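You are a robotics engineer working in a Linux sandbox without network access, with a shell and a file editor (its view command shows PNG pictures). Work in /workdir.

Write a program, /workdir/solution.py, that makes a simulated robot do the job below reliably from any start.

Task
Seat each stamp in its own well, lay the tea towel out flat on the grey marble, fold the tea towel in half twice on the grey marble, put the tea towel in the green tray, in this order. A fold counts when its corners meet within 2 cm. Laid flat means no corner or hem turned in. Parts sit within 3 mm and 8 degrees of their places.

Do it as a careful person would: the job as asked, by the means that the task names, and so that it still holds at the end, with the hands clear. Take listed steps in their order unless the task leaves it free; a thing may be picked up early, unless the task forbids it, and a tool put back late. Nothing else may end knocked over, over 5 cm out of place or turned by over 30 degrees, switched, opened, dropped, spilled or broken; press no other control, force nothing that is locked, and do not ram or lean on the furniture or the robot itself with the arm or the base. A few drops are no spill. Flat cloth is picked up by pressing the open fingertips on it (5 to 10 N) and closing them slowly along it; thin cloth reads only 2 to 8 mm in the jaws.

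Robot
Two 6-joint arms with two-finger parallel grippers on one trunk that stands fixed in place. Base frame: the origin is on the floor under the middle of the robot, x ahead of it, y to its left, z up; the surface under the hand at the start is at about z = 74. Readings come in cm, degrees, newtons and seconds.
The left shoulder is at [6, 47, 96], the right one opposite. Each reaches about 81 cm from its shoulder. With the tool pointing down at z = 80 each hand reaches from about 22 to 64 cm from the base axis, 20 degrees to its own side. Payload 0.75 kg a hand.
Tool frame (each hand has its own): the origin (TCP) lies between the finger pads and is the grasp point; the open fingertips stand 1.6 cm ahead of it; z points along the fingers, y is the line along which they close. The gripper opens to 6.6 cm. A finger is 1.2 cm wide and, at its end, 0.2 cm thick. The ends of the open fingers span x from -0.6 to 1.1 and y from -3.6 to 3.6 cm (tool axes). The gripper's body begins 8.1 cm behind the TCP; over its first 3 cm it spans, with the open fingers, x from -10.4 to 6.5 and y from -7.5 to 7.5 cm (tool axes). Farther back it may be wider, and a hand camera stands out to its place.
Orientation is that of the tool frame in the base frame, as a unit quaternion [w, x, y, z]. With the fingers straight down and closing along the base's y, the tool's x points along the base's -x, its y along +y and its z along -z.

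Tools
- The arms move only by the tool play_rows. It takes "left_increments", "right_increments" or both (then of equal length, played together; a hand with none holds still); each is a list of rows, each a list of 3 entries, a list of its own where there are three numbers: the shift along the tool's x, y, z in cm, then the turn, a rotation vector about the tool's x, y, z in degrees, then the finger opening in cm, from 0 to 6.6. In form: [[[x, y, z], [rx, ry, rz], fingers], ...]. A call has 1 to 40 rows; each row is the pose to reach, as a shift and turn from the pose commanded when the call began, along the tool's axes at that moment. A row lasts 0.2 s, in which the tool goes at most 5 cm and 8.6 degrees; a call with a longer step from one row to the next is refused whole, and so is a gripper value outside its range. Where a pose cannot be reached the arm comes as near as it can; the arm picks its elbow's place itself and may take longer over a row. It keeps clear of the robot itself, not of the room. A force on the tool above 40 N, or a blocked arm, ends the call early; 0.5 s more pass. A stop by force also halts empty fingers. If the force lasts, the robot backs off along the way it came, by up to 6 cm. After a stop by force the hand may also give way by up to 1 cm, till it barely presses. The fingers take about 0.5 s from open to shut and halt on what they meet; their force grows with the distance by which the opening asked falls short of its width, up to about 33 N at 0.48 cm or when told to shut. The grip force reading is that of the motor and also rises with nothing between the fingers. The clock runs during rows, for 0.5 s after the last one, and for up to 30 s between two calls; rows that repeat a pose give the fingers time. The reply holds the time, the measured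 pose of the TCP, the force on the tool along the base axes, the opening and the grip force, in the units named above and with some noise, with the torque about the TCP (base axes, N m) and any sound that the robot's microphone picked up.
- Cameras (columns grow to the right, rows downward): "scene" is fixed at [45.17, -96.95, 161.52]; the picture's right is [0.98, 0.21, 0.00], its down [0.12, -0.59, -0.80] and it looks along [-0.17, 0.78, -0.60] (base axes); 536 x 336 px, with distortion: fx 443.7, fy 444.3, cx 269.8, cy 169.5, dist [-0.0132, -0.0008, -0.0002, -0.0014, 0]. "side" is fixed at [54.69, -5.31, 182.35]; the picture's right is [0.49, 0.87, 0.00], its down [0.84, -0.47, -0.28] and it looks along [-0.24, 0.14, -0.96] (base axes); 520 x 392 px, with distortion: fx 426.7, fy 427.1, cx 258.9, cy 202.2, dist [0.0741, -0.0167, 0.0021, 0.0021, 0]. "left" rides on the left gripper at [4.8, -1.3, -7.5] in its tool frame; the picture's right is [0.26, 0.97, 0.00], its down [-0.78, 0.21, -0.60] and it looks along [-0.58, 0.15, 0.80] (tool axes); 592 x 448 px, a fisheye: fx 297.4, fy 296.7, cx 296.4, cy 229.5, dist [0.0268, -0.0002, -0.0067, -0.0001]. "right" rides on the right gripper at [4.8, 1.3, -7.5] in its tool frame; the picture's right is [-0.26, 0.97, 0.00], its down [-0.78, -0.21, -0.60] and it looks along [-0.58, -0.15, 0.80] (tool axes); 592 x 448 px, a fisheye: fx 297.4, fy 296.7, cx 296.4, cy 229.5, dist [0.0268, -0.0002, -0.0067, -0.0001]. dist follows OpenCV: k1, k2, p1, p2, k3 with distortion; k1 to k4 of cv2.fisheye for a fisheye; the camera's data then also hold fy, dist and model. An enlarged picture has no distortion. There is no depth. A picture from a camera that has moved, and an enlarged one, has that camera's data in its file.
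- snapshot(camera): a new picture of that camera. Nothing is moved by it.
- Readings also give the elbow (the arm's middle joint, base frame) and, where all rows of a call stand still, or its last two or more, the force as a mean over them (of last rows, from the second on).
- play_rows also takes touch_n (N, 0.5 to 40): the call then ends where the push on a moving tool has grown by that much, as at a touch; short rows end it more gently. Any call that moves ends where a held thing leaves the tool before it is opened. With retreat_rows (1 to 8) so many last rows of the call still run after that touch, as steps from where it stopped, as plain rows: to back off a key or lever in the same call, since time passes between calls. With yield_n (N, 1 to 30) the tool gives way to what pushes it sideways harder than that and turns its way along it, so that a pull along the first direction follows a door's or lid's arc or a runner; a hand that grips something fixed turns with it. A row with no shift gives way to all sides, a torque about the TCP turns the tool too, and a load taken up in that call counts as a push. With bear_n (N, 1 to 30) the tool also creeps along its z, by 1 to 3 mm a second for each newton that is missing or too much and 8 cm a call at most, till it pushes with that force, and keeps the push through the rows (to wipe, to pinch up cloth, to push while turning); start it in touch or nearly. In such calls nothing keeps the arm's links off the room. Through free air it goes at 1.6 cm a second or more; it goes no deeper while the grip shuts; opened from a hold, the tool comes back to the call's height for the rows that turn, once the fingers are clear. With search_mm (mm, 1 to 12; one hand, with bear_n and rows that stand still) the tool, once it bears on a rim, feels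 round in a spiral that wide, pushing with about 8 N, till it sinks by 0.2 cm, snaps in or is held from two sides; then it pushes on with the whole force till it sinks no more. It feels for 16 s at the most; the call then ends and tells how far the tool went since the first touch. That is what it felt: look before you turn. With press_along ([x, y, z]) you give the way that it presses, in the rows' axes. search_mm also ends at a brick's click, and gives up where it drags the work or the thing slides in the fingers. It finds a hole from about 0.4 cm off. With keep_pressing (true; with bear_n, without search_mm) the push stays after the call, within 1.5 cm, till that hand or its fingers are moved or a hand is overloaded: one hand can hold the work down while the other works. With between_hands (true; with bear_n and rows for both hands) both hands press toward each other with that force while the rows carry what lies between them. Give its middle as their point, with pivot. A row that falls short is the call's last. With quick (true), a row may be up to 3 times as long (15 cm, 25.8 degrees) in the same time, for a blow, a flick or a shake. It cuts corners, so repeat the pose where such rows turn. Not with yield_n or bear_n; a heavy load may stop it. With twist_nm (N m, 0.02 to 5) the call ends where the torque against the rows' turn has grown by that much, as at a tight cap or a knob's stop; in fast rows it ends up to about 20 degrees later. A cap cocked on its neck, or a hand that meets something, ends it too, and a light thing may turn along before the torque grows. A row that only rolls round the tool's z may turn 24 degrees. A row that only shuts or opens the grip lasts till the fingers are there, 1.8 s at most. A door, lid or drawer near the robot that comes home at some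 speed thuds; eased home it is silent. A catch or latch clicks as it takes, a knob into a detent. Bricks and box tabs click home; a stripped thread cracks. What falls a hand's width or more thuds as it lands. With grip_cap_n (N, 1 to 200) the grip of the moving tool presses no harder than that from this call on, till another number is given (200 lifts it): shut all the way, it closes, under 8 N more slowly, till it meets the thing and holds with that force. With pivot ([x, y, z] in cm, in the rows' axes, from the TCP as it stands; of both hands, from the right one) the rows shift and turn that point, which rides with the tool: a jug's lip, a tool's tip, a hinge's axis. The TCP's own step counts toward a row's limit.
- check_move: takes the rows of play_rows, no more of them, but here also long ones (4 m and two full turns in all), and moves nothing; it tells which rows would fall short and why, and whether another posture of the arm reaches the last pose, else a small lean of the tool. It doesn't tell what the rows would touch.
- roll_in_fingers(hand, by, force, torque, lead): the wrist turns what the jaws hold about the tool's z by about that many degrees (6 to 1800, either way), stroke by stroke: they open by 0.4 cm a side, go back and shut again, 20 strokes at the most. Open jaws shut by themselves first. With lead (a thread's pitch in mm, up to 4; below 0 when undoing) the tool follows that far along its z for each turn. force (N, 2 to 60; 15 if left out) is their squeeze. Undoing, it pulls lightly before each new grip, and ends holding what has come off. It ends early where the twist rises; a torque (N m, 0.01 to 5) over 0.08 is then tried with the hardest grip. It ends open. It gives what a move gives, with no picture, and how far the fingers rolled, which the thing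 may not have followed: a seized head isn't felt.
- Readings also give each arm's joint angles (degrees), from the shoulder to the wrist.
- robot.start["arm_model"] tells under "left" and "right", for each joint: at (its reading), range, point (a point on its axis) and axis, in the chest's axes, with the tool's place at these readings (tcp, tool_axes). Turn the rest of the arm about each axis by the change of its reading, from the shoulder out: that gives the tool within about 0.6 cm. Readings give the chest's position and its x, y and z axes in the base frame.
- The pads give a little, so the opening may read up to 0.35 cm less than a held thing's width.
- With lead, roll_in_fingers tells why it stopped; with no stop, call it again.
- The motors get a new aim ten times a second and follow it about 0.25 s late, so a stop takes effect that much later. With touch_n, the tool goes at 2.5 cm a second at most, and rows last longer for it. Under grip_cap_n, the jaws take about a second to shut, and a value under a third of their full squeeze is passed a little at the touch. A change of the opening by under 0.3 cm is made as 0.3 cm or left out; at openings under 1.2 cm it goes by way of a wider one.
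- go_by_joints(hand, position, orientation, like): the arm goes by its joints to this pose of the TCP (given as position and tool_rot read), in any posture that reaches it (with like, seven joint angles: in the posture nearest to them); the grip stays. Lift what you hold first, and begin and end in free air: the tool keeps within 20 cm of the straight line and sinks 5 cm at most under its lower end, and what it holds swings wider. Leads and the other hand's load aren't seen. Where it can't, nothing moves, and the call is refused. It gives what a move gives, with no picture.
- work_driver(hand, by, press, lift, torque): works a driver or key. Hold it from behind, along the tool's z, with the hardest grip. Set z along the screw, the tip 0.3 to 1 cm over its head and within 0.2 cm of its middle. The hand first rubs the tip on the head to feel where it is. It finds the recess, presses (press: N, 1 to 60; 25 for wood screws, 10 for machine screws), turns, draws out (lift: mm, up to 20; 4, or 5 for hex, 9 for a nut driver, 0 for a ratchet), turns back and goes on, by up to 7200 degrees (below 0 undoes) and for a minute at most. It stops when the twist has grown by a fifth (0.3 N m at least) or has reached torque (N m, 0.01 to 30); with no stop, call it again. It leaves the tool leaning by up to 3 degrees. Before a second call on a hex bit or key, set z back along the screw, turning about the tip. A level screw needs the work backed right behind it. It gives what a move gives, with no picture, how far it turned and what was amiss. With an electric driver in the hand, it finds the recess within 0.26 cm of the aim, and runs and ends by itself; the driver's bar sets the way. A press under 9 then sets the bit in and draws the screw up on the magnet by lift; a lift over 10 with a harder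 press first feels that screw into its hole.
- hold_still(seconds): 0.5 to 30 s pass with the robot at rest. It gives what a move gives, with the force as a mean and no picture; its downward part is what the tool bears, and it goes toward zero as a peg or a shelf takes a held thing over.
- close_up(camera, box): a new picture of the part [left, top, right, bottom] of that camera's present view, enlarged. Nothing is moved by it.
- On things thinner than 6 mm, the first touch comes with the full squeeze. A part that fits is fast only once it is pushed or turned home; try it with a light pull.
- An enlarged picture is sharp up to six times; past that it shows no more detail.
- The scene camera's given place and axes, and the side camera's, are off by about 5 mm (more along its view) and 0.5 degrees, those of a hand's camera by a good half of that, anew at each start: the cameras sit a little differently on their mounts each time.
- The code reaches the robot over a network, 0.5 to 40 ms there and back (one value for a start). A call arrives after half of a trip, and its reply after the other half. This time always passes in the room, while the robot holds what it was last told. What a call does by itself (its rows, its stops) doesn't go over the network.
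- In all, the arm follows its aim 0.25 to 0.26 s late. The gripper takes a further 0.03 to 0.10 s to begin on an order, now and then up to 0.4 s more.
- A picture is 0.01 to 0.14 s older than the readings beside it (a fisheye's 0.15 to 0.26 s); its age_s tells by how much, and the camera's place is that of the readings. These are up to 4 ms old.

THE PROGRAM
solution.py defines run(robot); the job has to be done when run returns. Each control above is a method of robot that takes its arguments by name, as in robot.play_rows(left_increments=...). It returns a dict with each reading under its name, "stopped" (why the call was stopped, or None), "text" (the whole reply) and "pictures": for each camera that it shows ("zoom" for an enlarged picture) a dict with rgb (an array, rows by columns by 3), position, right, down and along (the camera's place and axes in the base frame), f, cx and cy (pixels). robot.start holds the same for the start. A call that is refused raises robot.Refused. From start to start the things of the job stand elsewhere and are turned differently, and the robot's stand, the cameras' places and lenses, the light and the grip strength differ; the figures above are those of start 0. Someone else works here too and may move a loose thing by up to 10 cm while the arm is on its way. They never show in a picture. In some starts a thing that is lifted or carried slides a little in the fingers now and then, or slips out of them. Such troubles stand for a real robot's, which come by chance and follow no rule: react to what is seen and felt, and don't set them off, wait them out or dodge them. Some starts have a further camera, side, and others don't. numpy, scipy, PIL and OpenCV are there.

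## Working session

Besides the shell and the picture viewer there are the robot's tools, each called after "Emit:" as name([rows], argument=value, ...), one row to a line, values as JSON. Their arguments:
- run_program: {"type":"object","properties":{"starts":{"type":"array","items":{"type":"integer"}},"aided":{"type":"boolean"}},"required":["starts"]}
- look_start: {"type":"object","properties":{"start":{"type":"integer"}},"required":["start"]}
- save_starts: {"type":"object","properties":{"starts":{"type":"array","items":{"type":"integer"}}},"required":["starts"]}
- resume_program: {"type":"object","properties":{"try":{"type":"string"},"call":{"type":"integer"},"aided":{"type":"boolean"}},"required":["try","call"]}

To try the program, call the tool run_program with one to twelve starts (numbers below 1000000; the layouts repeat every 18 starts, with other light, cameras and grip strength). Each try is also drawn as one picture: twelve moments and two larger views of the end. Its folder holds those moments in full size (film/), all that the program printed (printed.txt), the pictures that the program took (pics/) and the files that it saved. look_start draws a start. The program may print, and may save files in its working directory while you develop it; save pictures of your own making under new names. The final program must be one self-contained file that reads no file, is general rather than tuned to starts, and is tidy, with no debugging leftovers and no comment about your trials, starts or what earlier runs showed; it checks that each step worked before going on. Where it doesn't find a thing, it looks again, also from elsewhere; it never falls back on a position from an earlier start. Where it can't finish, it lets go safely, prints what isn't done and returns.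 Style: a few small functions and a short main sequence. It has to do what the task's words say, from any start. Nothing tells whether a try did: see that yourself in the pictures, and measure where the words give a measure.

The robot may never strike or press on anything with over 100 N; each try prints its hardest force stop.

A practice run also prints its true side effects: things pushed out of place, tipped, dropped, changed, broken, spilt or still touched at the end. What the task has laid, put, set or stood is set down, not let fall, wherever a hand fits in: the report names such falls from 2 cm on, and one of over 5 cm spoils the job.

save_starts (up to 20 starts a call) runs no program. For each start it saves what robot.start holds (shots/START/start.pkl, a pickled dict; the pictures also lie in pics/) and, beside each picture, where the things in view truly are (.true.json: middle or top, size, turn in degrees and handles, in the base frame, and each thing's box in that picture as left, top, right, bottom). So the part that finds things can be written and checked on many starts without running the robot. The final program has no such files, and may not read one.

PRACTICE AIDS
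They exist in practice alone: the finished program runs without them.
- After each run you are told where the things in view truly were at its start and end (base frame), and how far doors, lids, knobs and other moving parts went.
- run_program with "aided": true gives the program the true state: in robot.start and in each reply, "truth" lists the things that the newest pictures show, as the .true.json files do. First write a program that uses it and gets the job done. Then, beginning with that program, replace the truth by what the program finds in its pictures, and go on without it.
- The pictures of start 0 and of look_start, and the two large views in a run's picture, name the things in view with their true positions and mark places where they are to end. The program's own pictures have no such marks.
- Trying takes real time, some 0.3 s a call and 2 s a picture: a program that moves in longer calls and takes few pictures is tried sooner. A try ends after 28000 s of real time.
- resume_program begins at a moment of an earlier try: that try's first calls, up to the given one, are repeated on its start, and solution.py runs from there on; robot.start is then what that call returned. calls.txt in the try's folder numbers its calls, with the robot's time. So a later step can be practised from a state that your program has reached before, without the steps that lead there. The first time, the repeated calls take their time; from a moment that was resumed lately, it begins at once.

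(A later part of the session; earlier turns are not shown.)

Emit:
run_program(starts=[119,114,46,113,112,115,117,134,120,121,122,123], aided=true)

```text
start 119: the program ran to its end; ended at 357 s after 225 calls; force stops 0; side effects: none; picture: runs/082_start119/film.png
truly, at the start (base frame, cm): round biscuit stamp middle [27.8, -30.9, 77.2], turned 30.0 degrees; square biscuit stamp middle [35.4, -16.0, 77.2], turned -8.0 degrees; six-sided biscuit stamp middle [28.0, -21.5, 77.2], turned -75.0 degrees; oval biscuit stamp middle [33.9, -26.2, 77.2], turned -84.0 degrees; three-sided biscuit stamp middle [40.7, -30.3, 77.2], turned 64.0 degrees; diamond biscuit stamp middle [29.0, -14.8, 77.2], turned 111.0 degrees; oblong biscuit stamp middle [41.6, -20.2, 77.2], turned -113.0 degrees; tea towel middle [36.1, 17.8, 76.0], its own corners [[37.5, 4.4, 74.1], [41.8, 17.6, 74.1], [28.6, 26.4, 74.1], [32.1, 16.2, 77.8]], 20% lying open; grey marble top [41.0, 15.0, 74.0], turned -90.0 degrees; towel tray top [40.5, 49.0, 74.4], turned -88.0 degrees; drying board middle [40.5, -21.5, 74.5], turned -90.0 degrees; stamp holder middle [50.8, -21.5, 75.8], turned -90.0 degrees; skinning box front clip middle [37.0, -35.1, 74.6], turned to 0.0 degrees (shut 0.0, open 90.0)
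truly, at the end (base frame, cm): round biscuit stamp middle [27.8, -30.9, 77.2], turned 30.0 degrees; square biscuit stamp middle [35.4, -16.0, 77.2], turned -8.0 degrees; six-sided biscuit stamp middle [28.0, -21.5, 77.2], turned -75.0 degrees; oval biscuit stamp middle [33.9, -26.2, 77.2], turned -84.0 degrees; three-sided biscuit stamp middle [40.7, -30.3, 77.2], turned 64.0 degrees; diamond biscuit stamp middle [29.0, -14.8, 77.2], turned 111.0 degrees; oblong biscuit stamp middle [41.6, -20.2, 77.2], turned -113.0 degrees; tea towel middle [40.4, 49.3, 74.9], its own corners [[51.6, 43.6, 74.8], [51.6, 42.3, 74.5], [51.1, 40.8, 74.8], [51.3, 42.7, 75.3]], 27% lying open; grey marble top [41.0, 15.0, 74.0], turned -90.0 degrees; towel tray top [40.5, 49.0, 74.4], turned -88.0 degrees; grid middle [30.5, -64.0, 76.4], turned -90.0 degrees; skinning box back clip middle [37.0, -49.9, 74.6], turned to 0.0 degrees (shut 0.0, open 90.0); skinning box right clip middle [26.7, -42.5, 74.6], turned to 0.0 degrees (shut 0.0, open 90.0); skinning box lid middle [37.0, -42.5, 75.7], turned -180.0 degrees; skinning box middle [46.0, -64.0, 77.5], turned -90.0 degrees; green tray middle [40.5, 49.0, 75.1], turned -88.0 degrees
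truly, parts that move: skinning box front clip turns from 0 (shut) to 90 (open) degrees: 0 at the start, 0 to 0 on the way, 0 at the end; skinning box back clip turns from 0 (shut) to 90 (open) degrees: 0 at the start, 0 to 0 on the way, 0 at the end; skinning box right clip turns from 0 (shut) to 90 (open) degrees: 0 at the start, 0 to 0 on the way, 0 at the end; second window handle turns from 0 (shut) to 90 (open) degrees: 0 at the start, 0 to 0 on the way, 0 at the end; skinning box left clip turns from 0 (shut) to 90 (open) degrees: 0 at the start, 0 to 0 on the way, 0 at the end

start 114: the program ran to its end; ended at 378 s after 233 calls; force stops 0; side effects: none; picture: runs/082_start114/film.png
truly, at the start (base frame, cm): round biscuit stamp middle [28.4, -30.8, 77.2], turned -160.0 degrees; square biscuit stamp middle [34.5, -14.3, 77.2], turned -65.0 degrees; six-sided biscuit stamp middle [28.5, -24.8, 77.2], turned 102.0 degrees; oval biscuit stamp middle [40.2, -13.2, 77.2], turned 96.0 degrees; three-sided biscuit stamp middle [35.0, -29.1, 77.2], turned -125.0 degrees; diamond biscuit stamp middle [28.0, -14.3, 77.2], turned -120.0 degrees; oblong biscuit stamp middle [35.4, -20.5, 77.2], turned -69.0 degrees; tea towel middle [42.5, 19.7, 75.9], its own corners [[41.1, 5.9, 74.1], [47.6, 18.4, 74.1], [37.0, 32.1, 74.1], [38.9, 23.2, 76.8]], 22% lying open; grey marble top [41.0, 15.0, 74.0], turned -90.0 degrees; towel tray top [39.9, 48.6, 74.4], turned -92.0 degrees; drying board middle [40.5, -21.5, 74.5], turned -90.0 degrees; stamp holder middle [50.8, -21.5, 75.8], turned -90.0 degrees; skinning box front clip middle [37.0, -35.1, 74.6], turned to 0.0 degrees (shut 0.0, open 90.0)
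truly, at the end (base frame, cm): round biscuit stamp middle [28.4, -30.8, 77.2], turned -160.0 degrees; square biscuit stamp middle [34.5, -14.3, 77.2], turned -65.0 degrees; six-sided biscuit stamp middle [28.5, -24.8, 77.2], turned 102.0 degrees; oval biscuit stamp middle [40.2, -13.2, 77.2], turned 96.0 degrees; three-sided biscuit stamp middle [35.0, -29.1, 77.2], turned -125.0 degrees; diamond biscuit stamp middle [28.0, -14.3, 77.2], turned -120.0 degrees; oblong biscuit stamp middle [35.4, -20.5, 77.2], turned -69.0 degrees; tea towel middle [40.2, 49.3, 74.8], its own corners [[51.0, 42.2, 74.9], [50.0, 40.7, 75.4], [51.6, 43.4, 75.1], [51.4, 43.5, 75.3]], 27% lying open; grey marble top [41.0, 15.0, 74.0], turned -90.0 degrees; towel tray top [39.9, 48.6, 74.4], turned -92.0 degrees; grid middle [30.5, -64.0, 76.4], turned -90.0 degrees; skinning box back clip middle [37.0, -49.9, 74.6], turned to 0.0 degrees (shut 0.0, open 90.0); skinning box right clip middle [26.7, -42.5, 74.6], turned to 0.0 degrees (shut 0.0, open 90.0); skinning box middle [46.0, -64.0, 77.5], turned -90.0 degrees; skinning box lid middle [37.0, -42.5, 75.7], turned -180.0 degrees; green tray middle [39.9, 48.6, 75.1], turned -92.0 degrees
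truly, parts that move: skinning box front clip turns from 0 (shut) to 90 (open) degrees: 0 at the start, 0 to 0 on the way, 0 at the end; skinning box back clip turns from 0 (shut) to 90 (open) degrees: 0 at the start, 0 to 0 on the way, 0 at the end; skinning box right clip turns from 0 (shut) to 90 (open) degrees: 0 at the start, 0 to 0 on the way, 0 at the end; second window handle turns from 0 (shut) to 90 (open) degrees: 0 at the start, 0 to 0 on the way, 0 at the end; skinning box left clip turns from 0 (shut) to 90 (open) degrees: 0 at the start, 0 to 0 on the way, 0 at the end

start 46: the program ran to its end; ended at 470 s after 279 calls; force stops 0; side effects: none; picture: runs/082_start46/film.png
truly, at the start (base frame, cm): round biscuit stamp middle [28.0, -28.7, 77.2], turned -90.0 degrees; square biscuit stamp middle [34.5, -14.3, 77.2], turned -65.0 degrees; six-sided biscuit stamp middle [27.8, -22.8, 77.2], turned -129.0 degrees; oval biscuit stamp middle [34.5, -21.5, 77.2], turned -40.0 degrees; three-sided biscuit stamp middle [35.0, -29.1, 77.2], turned -125.0 degrees; diamond biscuit stamp middle [28.0, -14.3, 77.2], turned -120.0 degrees; oblong biscuit stamp middle [40.7, -21.5, 77.2], turned -80.0 degrees; tea towel middle [36.2, 18.1, 75.9], its own corners [[38.4, 4.9, 74.1], [42.3, 17.3, 74.1], [29.1, 28.1, 74.1], [32.6, 19.4, 77.5]], 21% lying open; grey marble top [41.0, 15.0, 74.0], turned -90.0 degrees; towel tray top [41.4, 49.3, 74.4], turned -91.0 degrees; drying board middle [40.5, -21.5, 74.5], turned -90.0 degrees; stamp holder middle [50.8, -21.5, 75.8], turned -90.0 degrees; skinning box front clip middle [37.0, -35.1, 74.6], turned to 0.0 degrees (shut 0.0, open 90.0)
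truly, at the end (base frame, cm): round biscuit stamp middle [28.0, -28.7, 77.2], turned -90.0 degrees; square biscuit stamp middle [34.5, -14.3, 77.2], turned -65.0 degrees; six-sided biscuit stamp middle [27.8, -22.8, 77.2], turned -129.0 degrees; oval biscuit stamp middle [34.5, -21.5, 77.2], turned -40.0 degrees; three-sided biscuit stamp middle [35.0, -29.1, 77.2], turned -125.0 degrees; diamond biscuit stamp middle [28.0, -14.3, 77.2], turned -120.0 degrees; oblong biscuit stamp middle [40.7, -21.5, 77.2], turned -80.0 degrees; tea towel middle [41.1, 50.4, 75.0], its own corners [[52.3, 43.3, 75.5], [51.1, 43.4, 74.7], [52.3, 43.3, 74.5], [52.3, 44.4, 74.5]], 25% lying open; grey marble top [41.0, 15.0, 74.0], turned -90.0 degrees; towel tray top [41.4, 49.3, 74.4], turned -91.0 degrees; grid middle [30.5, -64.0, 76.4], turned -90.0 degrees; skinning box back clip middle [37.0, -49.9, 74.6], turned to 0.0 degrees (shut 0.0, open 90.0); skinning box right clip middle [26.7, -42.5, 74.6], turned to 0.0 degrees (shut 0.0, open 90.0); skinning box middle [46.0, -64.0, 77.5], turned -90.0 degrees; skinning box lid middle [37.0, -42.5, 75.7], turned -180.0 degrees; green tray middle [41.4, 49.3, 75.1], turned -91.0 degrees
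truly, parts that move: skinning box front clip turns from 0 (shut) to 90 (open) degrees: 0 at the start, 0 to 0 on the way, 0 at the end; skinning box back clip turns from 0 (shut) to 90 (open) degrees: 0 at the start, 0 to 0 on the way, 0 at the end; skinning box right clip turns from 0 (shut) to 90 (open) degrees: 0 at the start, 0 to 0 on the way, 0 at the end; second window handle turns from 0 (shut) to 90 (open) degrees: 0 at the start, 0 to 0 on the way, 0 at the end; skinning box left clip turns from 0 (shut) to 90 (open) degrees: 0 at the start, 0 to 0 on the way, 0 at the end

start 113: the program ran to its end; ended at 440 s after 264 calls; force stops 0; side effects: none; picture: runs/082_start113/film.png
truly, at the start (base frame, cm): round biscuit stamp middle [28.0, -28.7, 77.2], turned -90.0 degrees; square biscuit stamp middle [37.0, -12.3, 77.2], turned -32.0 degrees; six-sided biscuit stamp middle [28.0, -21.5, 77.2], turned -75.0 degrees; oval biscuit stamp middle [34.5, -21.5, 77.2], turned -40.0 degrees; three-sided biscuit stamp middle [35.0, -29.1, 77.2], turned -125.0 degrees; diamond biscuit stamp middle [28.3, -11.5, 77.2], turned 63.0 degrees; oblong biscuit stamp middle [40.7, -21.5, 77.2], turned -80.0 degrees; tea towel middle [40.1, 14.5, 75.9], its own corners [[42.6, 0.1, 74.1], [46.3, 14.8, 74.1], [33.4, 25.6, 74.1], [31.4, 11.6, 74.2]], 23% lying open; towel tray top [40.1, 47.7, 74.4], turned -83.0 degrees; drying board middle [40.5, -21.5, 74.5], turned -90.0 degrees; green tray middle [40.1, 47.7, 75.1], turned -83.0 degrees; stamp holder middle [50.8, -21.5, 75.8], turned -90.0 degrees; skinning box front clip middle [37.0, -35.1, 74.6], turned to 0.0 degrees (shut 0.0, open 90.0)
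truly, at the end (base frame, cm): round biscuit stamp middle [28.0, -28.7, 77.2], turned -90.0 degrees; square biscuit stamp middle [37.0, -12.3, 77.2], turned -32.0 degrees; six-sided biscuit stamp middle [28.0, -21.5, 77.2], turned -75.0 degrees; oval biscuit stamp middle [34.5, -21.5, 77.2], turned -40.0 degrees; three-sided biscuit stamp middle [35.0, -29.1, 77.2], turned -125.0 degrees; diamond biscuit stamp middle [28.3, -11.5, 77.2], turned 63.0 degrees; oblong biscuit stamp middle [40.7, -21.5, 77.2], turned -80.0 degrees; tea towel middle [40.0, 48.2, 74.8], its own corners [[52.3, 43.3, 75.3], [52.6, 44.5, 74.7], [50.2, 39.5, 74.5], [51.4, 43.1, 74.8]], 28% lying open; grey marble top [41.0, 15.0, 74.0], turned -90.0 degrees; towel tray top [40.1, 47.7, 74.4], turned -83.0 degrees; grid middle [30.5, -64.0, 76.4], turned -90.0 degrees; skinning box back clip middle [37.0, -49.9, 74.6], turned to 0.0 degrees (shut 0.0, open 90.0); skinning box right clip middle [26.7, -42.5, 74.6], turned to 0.0 degrees (shut 0.0, open 90.0); skinning box middle [46.0, -64.0, 77.5], turned -90.0 degrees; skinning box lid middle [37.0, -42.5, 75.7], turned -180.0 degrees; skinning box front clip middle [37.0, -35.1, 74.6], turned to 0.0 degrees (shut 0.0, open 90.0)
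truly, parts that move: skinning box front clip turns from 0 (shut) to 90 (open) degrees: 0 at the start, 0 to 0 on the way, 0 at the end; skinning box back clip turns from 0 (shut) to 90 (open) degrees: 0 at the start, 0 to 0 on the way, 0 at the end; skinning box right clip turns from 0 (shut) to 90 (open) degrees: 0 at the start, 0 to 0 on the way, 0 at the end; skinning box left clip turns from 0 (shut) to 90 (open) degrees: 0 at the start, 0 to 0 on the way, 0 at the end; second window handle turns from 0 (shut) to 90 (open) degrees: 0 at the start, 0 to 0 on the way, 0 at the end

start 112: the program ran to its end; ended at 328 s after 199 calls; force stops 0; side effects: none; picture: runs/082_start112/film.png
truly, at the start (base frame, cm): round biscuit stamp middle [29.1, -30.1, 77.2], turned -31.0 degrees; square biscuit stamp middle [36.2, -15.6, 77.2], turned 69.0 degrees; six-sided biscuit stamp middle [28.0, -21.5, 77.2], turned -75.0 degrees; oval biscuit stamp middle [34.5, -21.5, 77.2], turned -40.0 degrees; three-sided biscuit stamp middle [38.6, -27.3, 77.2], turned 175.0 degrees; diamond biscuit stamp middle [27.8, -11.7, 77.2], turned 104.0 degrees; oblong biscuit stamp middle [40.7, -21.5, 77.2], turned -80.0 degrees; tea towel middle [38.8, 14.7, 75.9], its own corners [[41.0, 0.6, 74.1], [44.5, 13.3, 74.1], [32.8, 25.9, 74.1], [35.9, 16.9, 77.2]], 21% lying open; grey marble top [41.0, 15.0, 74.0], turned -90.0 degrees; towel tray top [39.6, 49.3, 74.4], turned -90.0 degrees; drying board middle [40.5, -21.5, 74.5], turned -90.0 degrees; stamp holder middle [50.8, -21.5, 75.8], turned -90.0 degrees; green tray middle [39.6, 49.3, 75.1], turned -90.0 degrees; skinning box front clip middle [37.0, -35.1, 74.6], turned to 0.0 degrees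 (shut 0.0, open 90.0)
truly, at the end (base frame, cm): round biscuit stamp middle [29.1, -30.1, 77.2], turned -31.0 degrees; square biscuit stamp middle [36.2, -15.6, 77.2], turned 69.0 degrees; six-sided biscuit stamp middle [28.0, -21.5, 77.2], turned -75.0 degrees; oval biscuit stamp middle [34.5, -21.5, 77.2], turned -40.0 degrees; three-sided biscuit stamp middle [38.6, -27.3, 77.2], turned 175.0 degrees; diamond biscuit stamp middle [27.8, -11.7, 77.2], turned 104.0 degrees; oblong biscuit stamp middle [40.7, -21.5, 77.2], turned -80.0 degrees; tea towel middle [45.6, 16.1, 74.6], its own corners [[27.8, 24.1, 74.1], [51.4, -9.0, 76.7], [30.0, 9.7, 74.2], [53.9, 37.5, 76.5]], 57% lying open; grey marble top [41.0, 15.0, 74.0], turned -90.0 degrees; towel tray top [39.6, 49.3, 74.4], turned -90.0 degrees; grid middle [30.5, -64.0, 76.4], turned -90.0 degrees; skinning box back clip middle [37.0, -49.9, 74.6], turned to 0.0 degrees (shut 0.0, open 90.0); skinning box right clip middle [26.7, -42.5, 74.6], turned to 0.0 degrees (shut 0.0, open 90.0); skinning box lid middle [37.0, -42.5, 75.7], turned -180.0 degrees; skinning box middle [46.0, -64.0, 77.5], turned -90.0 degrees; skinning box front clip middle [37.0, -35.1, 74.6], turned to 0.0 degrees (shut 0.0, open 90.0)
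truly, parts that move: skinning box front clip turns from 0 (shut) to 90 (open) degrees: 0 at the start, 0 to 0 on the way, 0 at the end; skinning box back clip turns from 0 (shut) to 90 (open) degrees: 0 at the start, 0 to 0 on the way, 0 at the end; skinning box right clip turns from 0 (shut) to 90 (open) degrees: 0 at the start, 0 to 0 on the way, 0 at the end; second window handle turns from 0 (shut) to 90 (open) degrees: 0 at the start, 0 to 0 on the way, 0 at the end; skinning box left clip turns from 0 (shut) to 90 (open) degrees: 0 at the start, 0 to 0 on the way, 0 at the end

start 115: the program ran to its end; ended at 334 s after 207 calls; force stops 0; side effects: none; picture: runs/082_start115/film.png
truly, at the start (base frame, cm): round biscuit stamp middle [28.0, -28.7, 77.2], turned -90.0 degrees; square biscuit stamp middle [34.5, -14.3, 77.2], turned -65.0 degrees; six-sided biscuit stamp middle [41.8, -15.2, 77.2], turned -96.0 degrees; oval biscuit stamp middle [32.7, -20.8, 77.2], turned 84.0 degrees; three-sided biscuit stamp middle [35.0, -29.1, 77.2], turned -125.0 degrees; diamond biscuit stamp middle [28.0, -14.3, 77.2], turned -120.0 degrees; oblong biscuit stamp middle [41.0, -28.0, 77.2], turned 81.0 degrees; tea towel middle [42.4, 16.1, 76.2], its own corners [[42.5, 2.0, 74.1], [48.3, 15.3, 74.1], [36.4, 26.2, 74.1], [38.7, 16.0, 78.1]], 20% lying open; grey marble top [41.0, 15.0, 74.0], turned -90.0 degrees; towel tray top [40.4, 47.6, 74.4], turned -89.0 degrees; drying board middle [40.5, -21.5, 74.5], turned -90.0 degrees; stamp holder middle [50.8, -21.5, 75.8], turned -90.0 degrees; skinning box front clip middle [37.0, -35.1, 74.6], turned to 0.0 degrees (shut 0.0, open 90.0); skinning box right clip middle [26.7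, -42.5, 74.6], turned to 0.0 degrees (shut 0.0, open 90.0)
truly, at the end (base frame, cm): round biscuit stamp middle [28.0, -28.7, 77.2], turned -90.0 degrees; square biscuit stamp middle [34.5, -14.3, 77.2], turned -65.0 degrees; six-sided biscuit stamp middle [41.8, -15.2, 77.2], turned -96.0 degrees; oval biscuit stamp middle [32.7, -20.8, 77.2], turned 84.0 degrees; three-sided biscuit stamp middle [35.0, -29.1, 77.2], turned -125.0 degrees; diamond biscuit stamp middle [28.0, -14.3, 77.2], turned -120.0 degrees; oblong biscuit stamp middle [41.0, -28.0, 77.2], turned 81.0 degrees; tea towel middle [38.9, 47.8, 74.9], its own corners [[49.4, 42.1, 74.6], [49.7, 40.2, 74.5], [52.1, 43.7, 74.5], [50.2, 42.6, 74.9]], 27% lying open; grey marble top [41.0, 15.0, 74.0], turned -90.0 degrees; towel tray top [40.4, 47.6, 74.4], turned -89.0 degrees; grid middle [30.5, -64.0, 76.4], turned -90.0 degrees; skinning box back clip middle [37.0, -49.9, 74.6], turned to 0.0 degrees (shut 0.0, open 90.0); skinning box right clip middle [26.7, -42.5, 74.6], turned to 0.0 degrees (shut 0.0, open 90.0); skinning box middle [46.0, -64.0, 77.5], turned -90.0 degrees; skinning box lid middle [37.0, -42.5, 75.7], turned -180.0 degrees; green tray middle [40.4, 47.6, 75.1], turned -89.0 degrees
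truly, parts that move: skinning box front clip turns from 0 (shut) to 90 (open) degrees: 0 at the start, 0 to 0 on the way, 0 at the end; skinning box right clip turns from 0 (shut) to 90 (open) degrees: 0 at the start, 0 to 0 on the way, 0 at the end; skinning box back clip turns from 0 (shut) to 90 (open) degrees: 0 at the start, 0 to 0 on the way, 0 at the end; second window handle turns from 0 (shut) to 90 (open) degrees: 0 at the start, 0 to 0 on the way, 0 at the end; skinning box left clip turns from 0 (shut) to 90 (open) degrees: 0 at the start, 0 to 0 on the way, 0 at the end

start 117: the program ran to its end; ended at 383 s after 233 calls; force stops 0; side effects: none; picture: runs/082_start117/film.png
truly, at the start (base frame, cm): round biscuit stamp middle [28.0, -28.7, 77.2], turned -90.0 degrees; square biscuit stamp middle [40.1, -12.8, 77.2], turned -52.0 degrees; six-sided biscuit stamp middle [28.0, -21.5, 77.2], turned -75.0 degrees; oval biscuit stamp middle [34.5, -21.5, 77.2], turned -40.0 degrees; three-sided biscuit stamp middle [35.0, -29.1, 77.2], turned -125.0 degrees; diamond biscuit stamp middle [28.0, -14.3, 77.2], turned -120.0 degrees; oblong biscuit stamp middle [40.7, -21.5, 77.2], turned -80.0 degrees; tea towel middle [37.7, 21.2, 75.9], its own corners [[38.7, 8.0, 74.1], [43.0, 22.6, 74.1], [29.7, 32.1, 74.1], [35.6, 23.5, 77.4]], 20% lying open; grey marble top [41.0, 15.0, 74.0], turned -90.0 degrees; towel tray top [39.4, 48.3, 74.4], turned -84.0 degrees; green tray middle [39.4, 48.3, 75.1], turned -84.0 degrees; drying board middle [40.5, -21.5, 74.5], turned -90.0 degrees; stamp holder middle [50.8, -21.5, 75.8], turned -90.0 degrees; skinning box front clip middle [37.0, -35.1, 74.6], turned to 0.0 degrees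 (shut 0.0, open 90.0)
truly, at the end (base frame, cm): round biscuit stamp middle [28.0, -28.7, 77.2], turned -90.0 degrees; square biscuit stamp middle [40.1, -12.8, 77.2], turned -52.0 degrees; six-sided biscuit stamp middle [28.0, -21.5, 77.2], turned -75.0 degrees; oval biscuit stamp middle [34.5, -21.5, 77.2], turned -40.0 degrees; three-sided biscuit stamp middle [35.0, -29.1, 77.2], turned -125.0 degrees; diamond biscuit stamp middle [28.0, -14.3, 77.2], turned -120.0 degrees; oblong biscuit stamp middle [40.7, -21.5, 77.2], turned -80.0 degrees; tea towel middle [39.2, 48.8, 74.8], its own corners [[50.8, 43.1, 74.7], [50.4, 42.3, 74.9], [50.2, 42.2, 74.9], [51.0, 44.1, 75.3]], 26% lying open; grey marble top [41.0, 15.0, 74.0], turned -90.0 degrees; towel tray top [39.4, 48.3, 74.4], turned -84.0 degrees; grid middle [30.5, -64.0, 76.4], turned -90.0 degrees; skinning box back clip middle [37.0, -49.9, 74.6], turned to 0.0 degrees (shut 0.0, open 90.0); skinning box right clip middle [26.7, -42.5, 74.6], turned to 0.0 degrees (shut 0.0, open 90.0); skinning box middle [46.0, -64.0, 77.5], turned -90.0 degrees; skinning box lid middle [37.0, -42.5, 75.7], turned -180.0 degrees; green tray middle [39.4, 48.3, 75.1], turned -84.0 degrees
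truly, parts that move: skinning box front clip turns from 0 (shut) to 90 (open) degrees: 0 at the start, 0 to 0 on the way, 0 at the end; skinning box back clip turns from 0 (shut) to 90 (open) degrees: 0 at the start, 0 to 0 on the way, 0 at the end; skinning box right clip turns from 0 (shut) to 90 (open) degrees: 0 at the start, 0 to 0 on the way, 0 at the end; second window handle turns from 0 (shut) to 90 (open) degrees: 0 at the start, 0 to 0 on the way, 0 at the end; skinning box left clip turns from 0 (shut) to 90 (open) degrees: 0 at the start, 0 to 0 on the way, 0 at the end

start 134: the program ran to its end; ended at 323 s after 209 calls; force stops 0; side effects: none; picture: runs/082_start134/film.png
truly, at the start (base frame, cm): round biscuit stamp middle [28.0, -38.7, 77.2], turned -90.0 degrees; square biscuit stamp middle [34.5, -24.3, 77.2], turned -65.0 degrees; six-sided biscuit stamp middle [28.0, -31.5, 77.2], turned -75.0 degrees; oval biscuit stamp middle [34.5, -31.5, 77.2], turned -40.0 degrees; three-sided biscuit stamp middle [35.0, -39.0, 77.2], turned -125.0 degrees; diamond biscuit stamp middle [28.0, -24.3, 77.2], turned -120.0 degrees; oblong biscuit stamp middle [40.7, -27.4, 77.2], turned 66.0 degrees; tea towel middle [36.1, 6.6, 76.0], its own corners [[38.2, -7.8, 74.1], [41.7, 5.4, 74.1], [28.4, 16.1, 74.1], [32.6, 9.0, 77.0]], 21% lying open; grey marble top [41.0, 5.0, 74.0], turned -90.0 degrees; towel tray top [40.8, 36.5, 74.4], turned -88.0 degrees; drying board middle [40.5, -31.5, 74.5], turned -90.0 degrees; stamp holder middle [50.8, -31.5, 75.8], turned -90.0 degrees; green tray middle [40.8, 36.5, 75.1], turned -88.0 degrees; skinning box front clip middle [37.0, -45.1, 74.6], turned to 0.0 degrees (shut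 0.0, open 90.0)
truly, at the end (base frame, cm): round biscuit stamp middle [28.0, -38.7, 77.2], turned -90.0 degrees; square biscuit stamp middle [34.5, -24.3, 77.2], turned -65.0 degrees; six-sided biscuit stamp middle [28.0, -31.5, 77.2], turned -75.0 degrees; oval biscuit stamp middle [34.5, -31.5, 77.2], turned -40.0 degrees; three-sided biscuit stamp middle [35.0, -39.0, 77.2], turned -125.0 degrees; diamond biscuit stamp middle [28.0, -24.3, 77.2], turned -120.0 degrees; oblong biscuit stamp middle [40.7, -27.4, 77.2], turned 66.0 degrees; tea towel middle [40.3, 36.3, 74.8], its own corners [[51.6, 30.1, 74.6], [52.1, 30.8, 75.1], [51.5, 29.6, 75.1], [52.5, 32.5, 74.8]], 27% lying open; grey marble top [41.0, 5.0, 74.0], turned -90.0 degrees; towel tray top [40.8, 36.5, 74.4], turned -88.0 degrees; skinning box right clip middle [26.7, -52.5, 74.6], turned to 0.0 degrees (shut 0.0, open 90.0); skinning box back clip middle [37.0, -59.8, 74.6], turned to 0.0 degrees (shut 0.0, open 90.0); skinning box lid middle [37.0, -52.5, 75.7], turned -180.0 degrees; grid middle [30.5, -74.0, 76.4], turned -90.0 degrees; skinning box front clip middle [37.0, -45.1, 74.6], turned to 0.0 degrees (shut 0.0, open 90.0); skinning box left clip middle [47.4, -52.5, 74.6], turned to 0.0 degrees (shut 0.0, open 90.0)
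truly, parts that move: skinning box front clip turns from 0 (shut) to 90 (open) degrees: 0 at the start, 0 to 0 on the way, 0 at the end; skinning box right clip turns from 0 (shut) to 90 (open) degrees: 0 at the start, 0 to 0 on the way, 0 at the end; skinning box back clip turns from 0 (shut) to 90 (open) degrees: 0 at the start, 0 to 0 on the way, 0 at the end; skinning box left clip turns from 0 (shut) to 90 (open) degrees: 0 at the start, 0 to 0 on the way, 0 at the end; second window handle turns from 0 (shut) to 90 (open) degrees: 0 at the start, 0 to 0 on the way, 0 at the end

start 120: the program ran to its end; ended at 361 s after 226 calls; force stops 0; side effects: none; picture: runs/082_start120/film.png
truly, at the start (base frame, cm): round biscuit stamp middle [27.1, -26.4, 77.2], turned -32.0 degrees; square biscuit stamp middle [41.4, -15.5, 77.2], turned -179.0 degrees; six-sided biscuit stamp middle [41.4, -28.4, 77.2], turned -1.0 degrees; oval biscuit stamp middle [34.5, -21.5, 77.2], turned -40.0 degrees; three-sided biscuit stamp middle [33.3, -29.0, 77.2], turned -171.0 degrees; diamond biscuit stamp middle [28.0, -14.3, 77.2], turned -120.0 degrees; oblong biscuit stamp middle [40.7, -21.5, 77.2], turned -80.0 degrees; tea towel middle [40.5, 22.2, 75.9], its own corners [[41.2, 8.1, 74.1], [46.8, 20.7, 74.1], [35.6, 32.8, 74.1], [34.4, 24.4, 75.4]], 21% lying open; grey marble top [41.0, 15.0, 74.0], turned -90.0 degrees; towel tray top [40.1, 47.8, 74.4], turned -93.0 degrees; drying board middle [40.5, -21.5, 74.5], turned -90.0 degrees; stamp holder middle [50.8, -21.5, 75.8], turned -90.0 degrees; green tray middle [40.1, 47.8, 75.1], turned -93.0 degrees; skinning box front clip middle [37.0, -35.1, 74.6], turned to 0.0 degrees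 (shut 0.0, open 90.0); skinning box lid middle [37.0, -42.5, 75.7], turned -180.0 degrees; skinning box right clip middle [26.7, -42.5, 74.6], turned to 0.0 degrees (shut 0.0, open 90.0)
truly, at the end (base frame, cm): round biscuit stamp middle [27.1, -26.4, 77.2], turned -32.0 degrees; square biscuit stamp middle [41.4, -15.5, 77.2], turned -179.0 degrees; six-sided biscuit stamp middle [41.4, -28.4, 77.2], turned -1.0 degrees; oval biscuit stamp middle [34.5, -21.5, 77.2], turned -40.0 degrees; three-sided biscuit stamp middle [33.3, -29.0, 77.2], turned -171.0 degrees; diamond biscuit stamp middle [28.0, -14.3, 77.2], turned -120.0 degrees; oblong biscuit stamp middle [40.7, -21.5, 77.2], turned -80.0 degrees; tea towel middle [40.0, 47.8, 74.8], its own corners [[50.5, 40.5, 74.6], [50.0, 39.6, 74.5], [50.5, 39.7, 74.6], [50.2, 40.4, 75.1]], 26% lying open; grey marble top [41.0, 15.0, 74.0], turned -90.0 degrees; towel tray top [40.1, 47.8, 74.4], turned -93.0 degrees; grid middle [30.5, -64.0, 76.4], turned -90.0 degrees; skinning box back clip middle [37.0, -49.9, 74.6], turned to 0.0 degrees (shut 0.0, open 90.0); skinning box right clip middle [26.7, -42.5, 74.6], turned to 0.0 degrees (shut 0.0, open 90.0); skinning box middle [46.0, -64.0, 77.5], turned -90.0 degrees; skinning box lid middle [37.0, -42.5, 75.7], turned -180.0 degrees; green tray middle [40.1, 47.8, 75.1], turned -93.0 degrees
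truly, parts that move: skinning box front clip turns from 0 (shut) to 90 (open) degrees: 0 at the start, 0 to 0 on the way, 0 at the end; skinning box right clip turns from 0 (shut) to 90 (open) degrees: 0 at the start, 0 to 0 on the way, 0 at the end; skinning box back clip turns from 0 (shut) to 90 (open) degrees: 0 at the start, 0 to 0 on the way, 0 at the end; second window handle turns from 0 (shut) to 90 (open) degrees: 0 at the start, 0 to 0 on the way, 0 at the end; skinning box left clip turns from 0 (shut) to 90 (open) degrees: 0 at the start, 0 to 0 on the way, 0 at the end

start 121: the program ran to its end; ended at 262 s after 161 calls; force stops 0; side effects: none; picture: runs/082_start121/film.png
truly, at the start (base frame, cm): round biscuit stamp middle [28.0, -28.7, 77.2], turned -90.0 degrees; square biscuit stamp middle [34.5, -14.3, 77.2], turned -65.0 degrees; six-sided biscuit stamp middle [40.4, -13.6, 77.2], turned 109.0 degrees; oval biscuit stamp middle [34.5, -21.5, 77.2], turned -40.0 degrees; three-sided biscuit stamp middle [35.0, -29.1, 77.2], turned -125.0 degrees; diamond biscuit stamp middle [28.0, -14.3, 77.2], turned -120.0 degrees; oblong biscuit stamp middle [40.7, -21.5, 77.2], turned -80.0 degrees; tea towel middle [41.3, 16.9, 75.7], its own corners [[40.6, 2.8, 74.1], [47.1, 16.2, 74.1], [35.8, 28.5, 74.1], [44.8, 20.7, 77.6]], 21% lying open; grey marble top [41.0, 15.0, 74.0], turned -90.0 degrees; towel tray top [40.9, 48.0, 74.4], turned -95.0 degrees; drying board middle [40.5, -21.5, 74.5], turned -90.0 degrees; stamp holder middle [50.8, -21.5, 75.8], turned -90.0 degrees; green tray middle [40.9, 48.0, 75.1], turned -95.0 degrees; skinning box front clip middle [37.0, -35.1, 74.6], turned to 0.0 degrees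 (shut 0.0, open 90.0); skinning box lid middle [37.0, -42.5, 75.7], turned -180.0 degrees; skinning box right clip middle [26.7, -42.5, 74.6], turned to 0.0 degrees (shut 0.0, open 90.0)
truly, at the end (base frame, cm): round biscuit stamp middle [28.0, -28.7, 77.2], turned -90.0 degrees; square biscuit stamp middle [34.5, -14.3, 77.2], turned -65.0 degrees; six-sided biscuit stamp middle [40.4, -13.6, 77.2], turned 109.0 degrees; oval biscuit stamp middle [34.5, -21.5, 77.2], turned -40.0 degrees; three-sided biscuit stamp middle [35.0, -29.1, 77.2], turned -125.0 degrees; diamond biscuit stamp middle [28.0, -14.3, 77.2], turned -120.0 degrees; oblong biscuit stamp middle [40.7, -21.5, 77.2], turned -80.0 degrees; tea towel middle [48.0, 16.2, 74.4], its own corners [[55.3, -10.7, 75.3], [29.7, 22.6, 74.1], [48.6, 40.2, 78.1], [34.2, 9.4, 74.1]], 57% lying open; grey marble top [41.0, 15.0, 74.0], turned -90.0 degrees; towel tray top [40.9, 48.0, 74.4], turned -95.0 degrees; grid middle [30.5, -64.0, 76.4], turned -90.0 degrees; skinning box back clip middle [37.0, -49.9, 74.6], turned to 0.0 degrees (shut 0.0, open 90.0); skinning box right clip middle [26.7, -42.5, 74.6], turned to 0.0 degrees (shut 0.0, open 90.0); skinning box middle [46.0, -64.0, 77.5], turned -90.0 degrees; skinning box lid middle [37.0, -42.5, 75.7], turned -180.0 degrees; skinning box front clip middle [37.0, -35.1, 74.6], turned to 0.0 degrees (shut 0.0, open 90.0)
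truly, parts that move: skinning box front clip turns from 0 (shut) to 90 (open) degrees: 0 at the start, 0 to 0 on the way, 0 at the end; skinning box right clip turns from 0 (shut) to 90 (open) degrees: 0 at the start, 0 to 0 on the way, 0 at the end; skinning box back clip turns from 0 (shut) to 90 (open) degrees: 0 at the start, 0 to 0 on the way, 0 at the end; second window handle turns from 0 (shut) to 90 (open) degrees: 0 at the start, 0 to 0 on the way, 0 at the end; skinning box left clip turns from 0 (shut) to 90 (open) degrees: 0 at the start, 0 to 0 on the way, 0 at the end

start 122: the program ran to its end; ended at 555 s after 332 calls; force stops 0; side effects: none; picture: runs/082_start122/film.png
truly, at the start (base frame, cm): round biscuit stamp middle [28.0, -28.7, 77.2], turned -90.0 degrees; square biscuit stamp middle [41.3, -13.2, 77.2], turned -43.0 degrees; six-sided biscuit stamp middle [28.0, -21.5, 77.2], turned -75.0 degrees; oval biscuit stamp middle [34.5, -21.5, 77.2], turned -40.0 degrees; three-sided biscuit stamp middle [35.1, -13.3, 77.2], turned -162.0 degrees; diamond biscuit stamp middle [28.0, -14.3, 77.2], turned -120.0 degrees; oblong biscuit stamp middle [39.8, -29.8, 77.2], turned 3.0 degrees; tea towel middle [42.9, 23.4, 75.9], its own corners [[41.9, 9.3, 74.1], [48.6, 23.0, 74.1], [36.9, 34.3, 74.1], [35.0, 26.7, 74.5]], 20% lying open; grey marble top [41.0, 15.0, 74.0], turned -90.0 degrees; towel tray top [41.1, 48.9, 74.4], turned -87.0 degrees; drying board middle [40.5, -21.5, 74.5], turned -90.0 degrees; stamp holder middle [50.8, -21.5, 75.8], turned -90.0 degrees; skinning box front clip middle [37.0, -35.1, 74.6], turned to 0.0 degrees (shut 0.0, open 90.0); skinning box lid middle [37.0, -42.5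, 75.7], turned -180.0 degrees; skinning box left clip middle [47.3, -42.5, 74.6], turned to 0.0 degrees (shut 0.0, open 90.0); skinning box right clip middle [26.7, -42.5, 74.6], turned to 0.0 degrees (shut 0.0, open 90.0)
truly, at the end (base frame, cm): round biscuit stamp middle [28.0, -28.7, 77.2], turned -90.0 degrees; square biscuit stamp middle [41.3, -13.2, 77.2], turned -43.0 degrees; six-sided biscuit stamp middle [28.0, -21.5, 77.2], turned -75.0 degrees; oval biscuit stamp middle [34.5, -21.5, 77.2], turned -40.0 degrees; three-sided biscuit stamp middle [35.1, -13.3, 77.2], turned -162.0 degrees; diamond biscuit stamp middle [28.0, -14.3, 77.2], turned -120.0 degrees; oblong biscuit stamp middle [39.8, -29.8, 77.2], turned 3.0 degrees; tea towel middle [41.0, 50.0, 74.8], its own corners [[52.4, 43.7, 74.6], [52.2, 43.3, 75.0], [52.3, 43.2, 75.2], [51.9, 43.7, 75.3]], 26% lying open; grey marble top [41.0, 15.0, 74.0], turned -90.0 degrees; towel tray top [41.1, 48.9, 74.4], turned -87.0 degrees; grid middle [30.5, -64.0, 76.4], turned -90.0 degrees; skinning box back clip middle [37.0, -49.8, 74.6], turned to 0.0 degrees (shut 0.0, open 90.0); skinning box right clip middle [26.7, -42.5, 74.6], turned to 0.0 degrees (shut 0.0, open 90.0); skinning box middle [46.0, -64.0, 77.5], turned -90.0 degrees; skinning box lid middle [37.0, -42.5, 75.7], turned -180.0 degrees; green tray middle [41.1, 48.9, 75.1], turned -87.0 degrees
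truly, parts that move: skinning box front clip turns from 0 (shut) to 90 (open) degrees: 0 at the start, 0 to 0 on the way, 0 at the end; skinning box left clip turns from 0 (shut) to 90 (open) degrees: 0 at the start, 0 to 0 on the way, 0 at the end; skinning box right clip turns from 0 (shut) to 90 (open) degrees: 0 at the start, 0 to 0 on the way, 0 at the end; skinning box back clip turns from 0 (shut) to 90 (open) degrees: 0 at the start, 0 to 0 on the way, 0 at the end; second window handle turns from 0 (shut) to 90 (open) degrees: 0 at the start, 0 to 0 on the way, 0 at the end

start 123: the program ran to its end; ended at 350 s after 223 calls; force stops 0; side effects: none; picture: runs/082_start123/film.png
truly, at the start (base frame, cm): round biscuit stamp middle [27.6, -25.4, 77.2], turned 52.0 degrees; square biscuit stamp middle [41.7, -29.4, 77.2], turned -114.0 degrees; six-sided biscuit stamp middle [36.5, -12.8, 77.2], turned -109.0 degrees; oval biscuit stamp middle [34.5, -21.5, 77.2], turned -40.0 degrees; three-sided biscuit stamp middle [35.0, -29.1, 77.2], turned -125.0 degrees; diamond biscuit stamp middle [29.6, -15.7, 77.2], turned 6.0 degrees; oblong biscuit stamp middle [41.7, -17.1, 77.2], turned 80.0 degrees; tea towel middle [38.7, 14.9, 76.0], its own corners [[40.0, 1.8, 74.1], [44.3, 13.2, 74.1], [32.3, 27.4, 74.1], [35.4, 17.8, 77.2]], 20% lying open; grey marble top [41.0, 15.0, 74.0], turned -90.0 degrees; towel tray top [40.6, 48.8, 74.4], turned -93.0 degrees; drying board middle [40.5, -21.5, 74.5], turned -90.0 degrees; stamp holder middle [50.8, -21.5, 75.8], turned -90.0 degrees; skinning box front clip middle [37.0, -35.1, 74.6], turned to 0.0 degrees (shut 0.0, open 90.0)
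truly, at the end (base frame, cm): round biscuit stamp middle [27.6, -25.4, 77.2], turned 52.0 degrees; square biscuit stamp middle [41.7, -29.4, 77.2], turned -114.0 degrees; six-sided biscuit stamp middle [36.5, -12.8, 77.2], turned -109.0 degrees; oval biscuit stamp middle [34.5, -21.5, 77.2], turned -40.0 degrees; three-sided biscuit stamp middle [35.0, -29.1, 77.2], turned -125.0 degrees; diamond biscuit stamp middle [29.6, -15.7, 77.2], turned 6.0 degrees; oblong biscuit stamp middle [41.7, -17.1, 77.2], turned 80.0 degrees; tea towel middle [41.1, 49.1, 74.8], its own corners [[52.2, 42.3, 74.7], [52.1, 41.9, 74.5], [50.9, 40.8, 75.2], [51.7, 42.2, 75.7]], 26% lying open; grey marble top [41.0, 15.0, 74.0], turned -90.0 degrees; towel tray top [40.6, 48.8, 74.4], turned -93.0 degrees; grid middle [30.5, -64.0, 76.4], turned -90.0 degrees; skinning box back clip middle [37.0, -49.9, 74.6], turned to 0.0 degrees (shut 0.0, open 90.0); skinning box right clip middle [26.7, -42.5, 74.6], turned to 0.0 degrees (shut 0.0, open 90.0); skinning box middle [46.0, -64.0, 77.5], turned -90.0 degrees; skinning box lid middle [37.0, -42.5, 75.7], turned -180.0 degrees; skinning box front clip middle [37.0, -35.1, 74.6], turned to 0.0 degrees (shut 0.0, open 90.0)
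truly, parts that move: skinning box front clip turns from 0 (shut) to 90 (open) degrees: 0 at the start, 0 to 0 on the way, 0 at the end; skinning box back clip turns from 0 (shut) to 90 (open) degrees: 0 at the start, 0 to 0 on the way, 0 at the end; skinning box right clip turns from 0 (shut) to 90 (open) degrees: 0 at the start, 0 to 0 on the way, 0 at the end; second window handle turns from 0 (shut) to 90 (open) degrees: 0 at the start, 0 to 0 on the way, 0 at the end; skinning box left clip turns from 0 (shut) to 90 (open) degrees: 0 at the start, 0 to 0 on the way, 0 at the end
```

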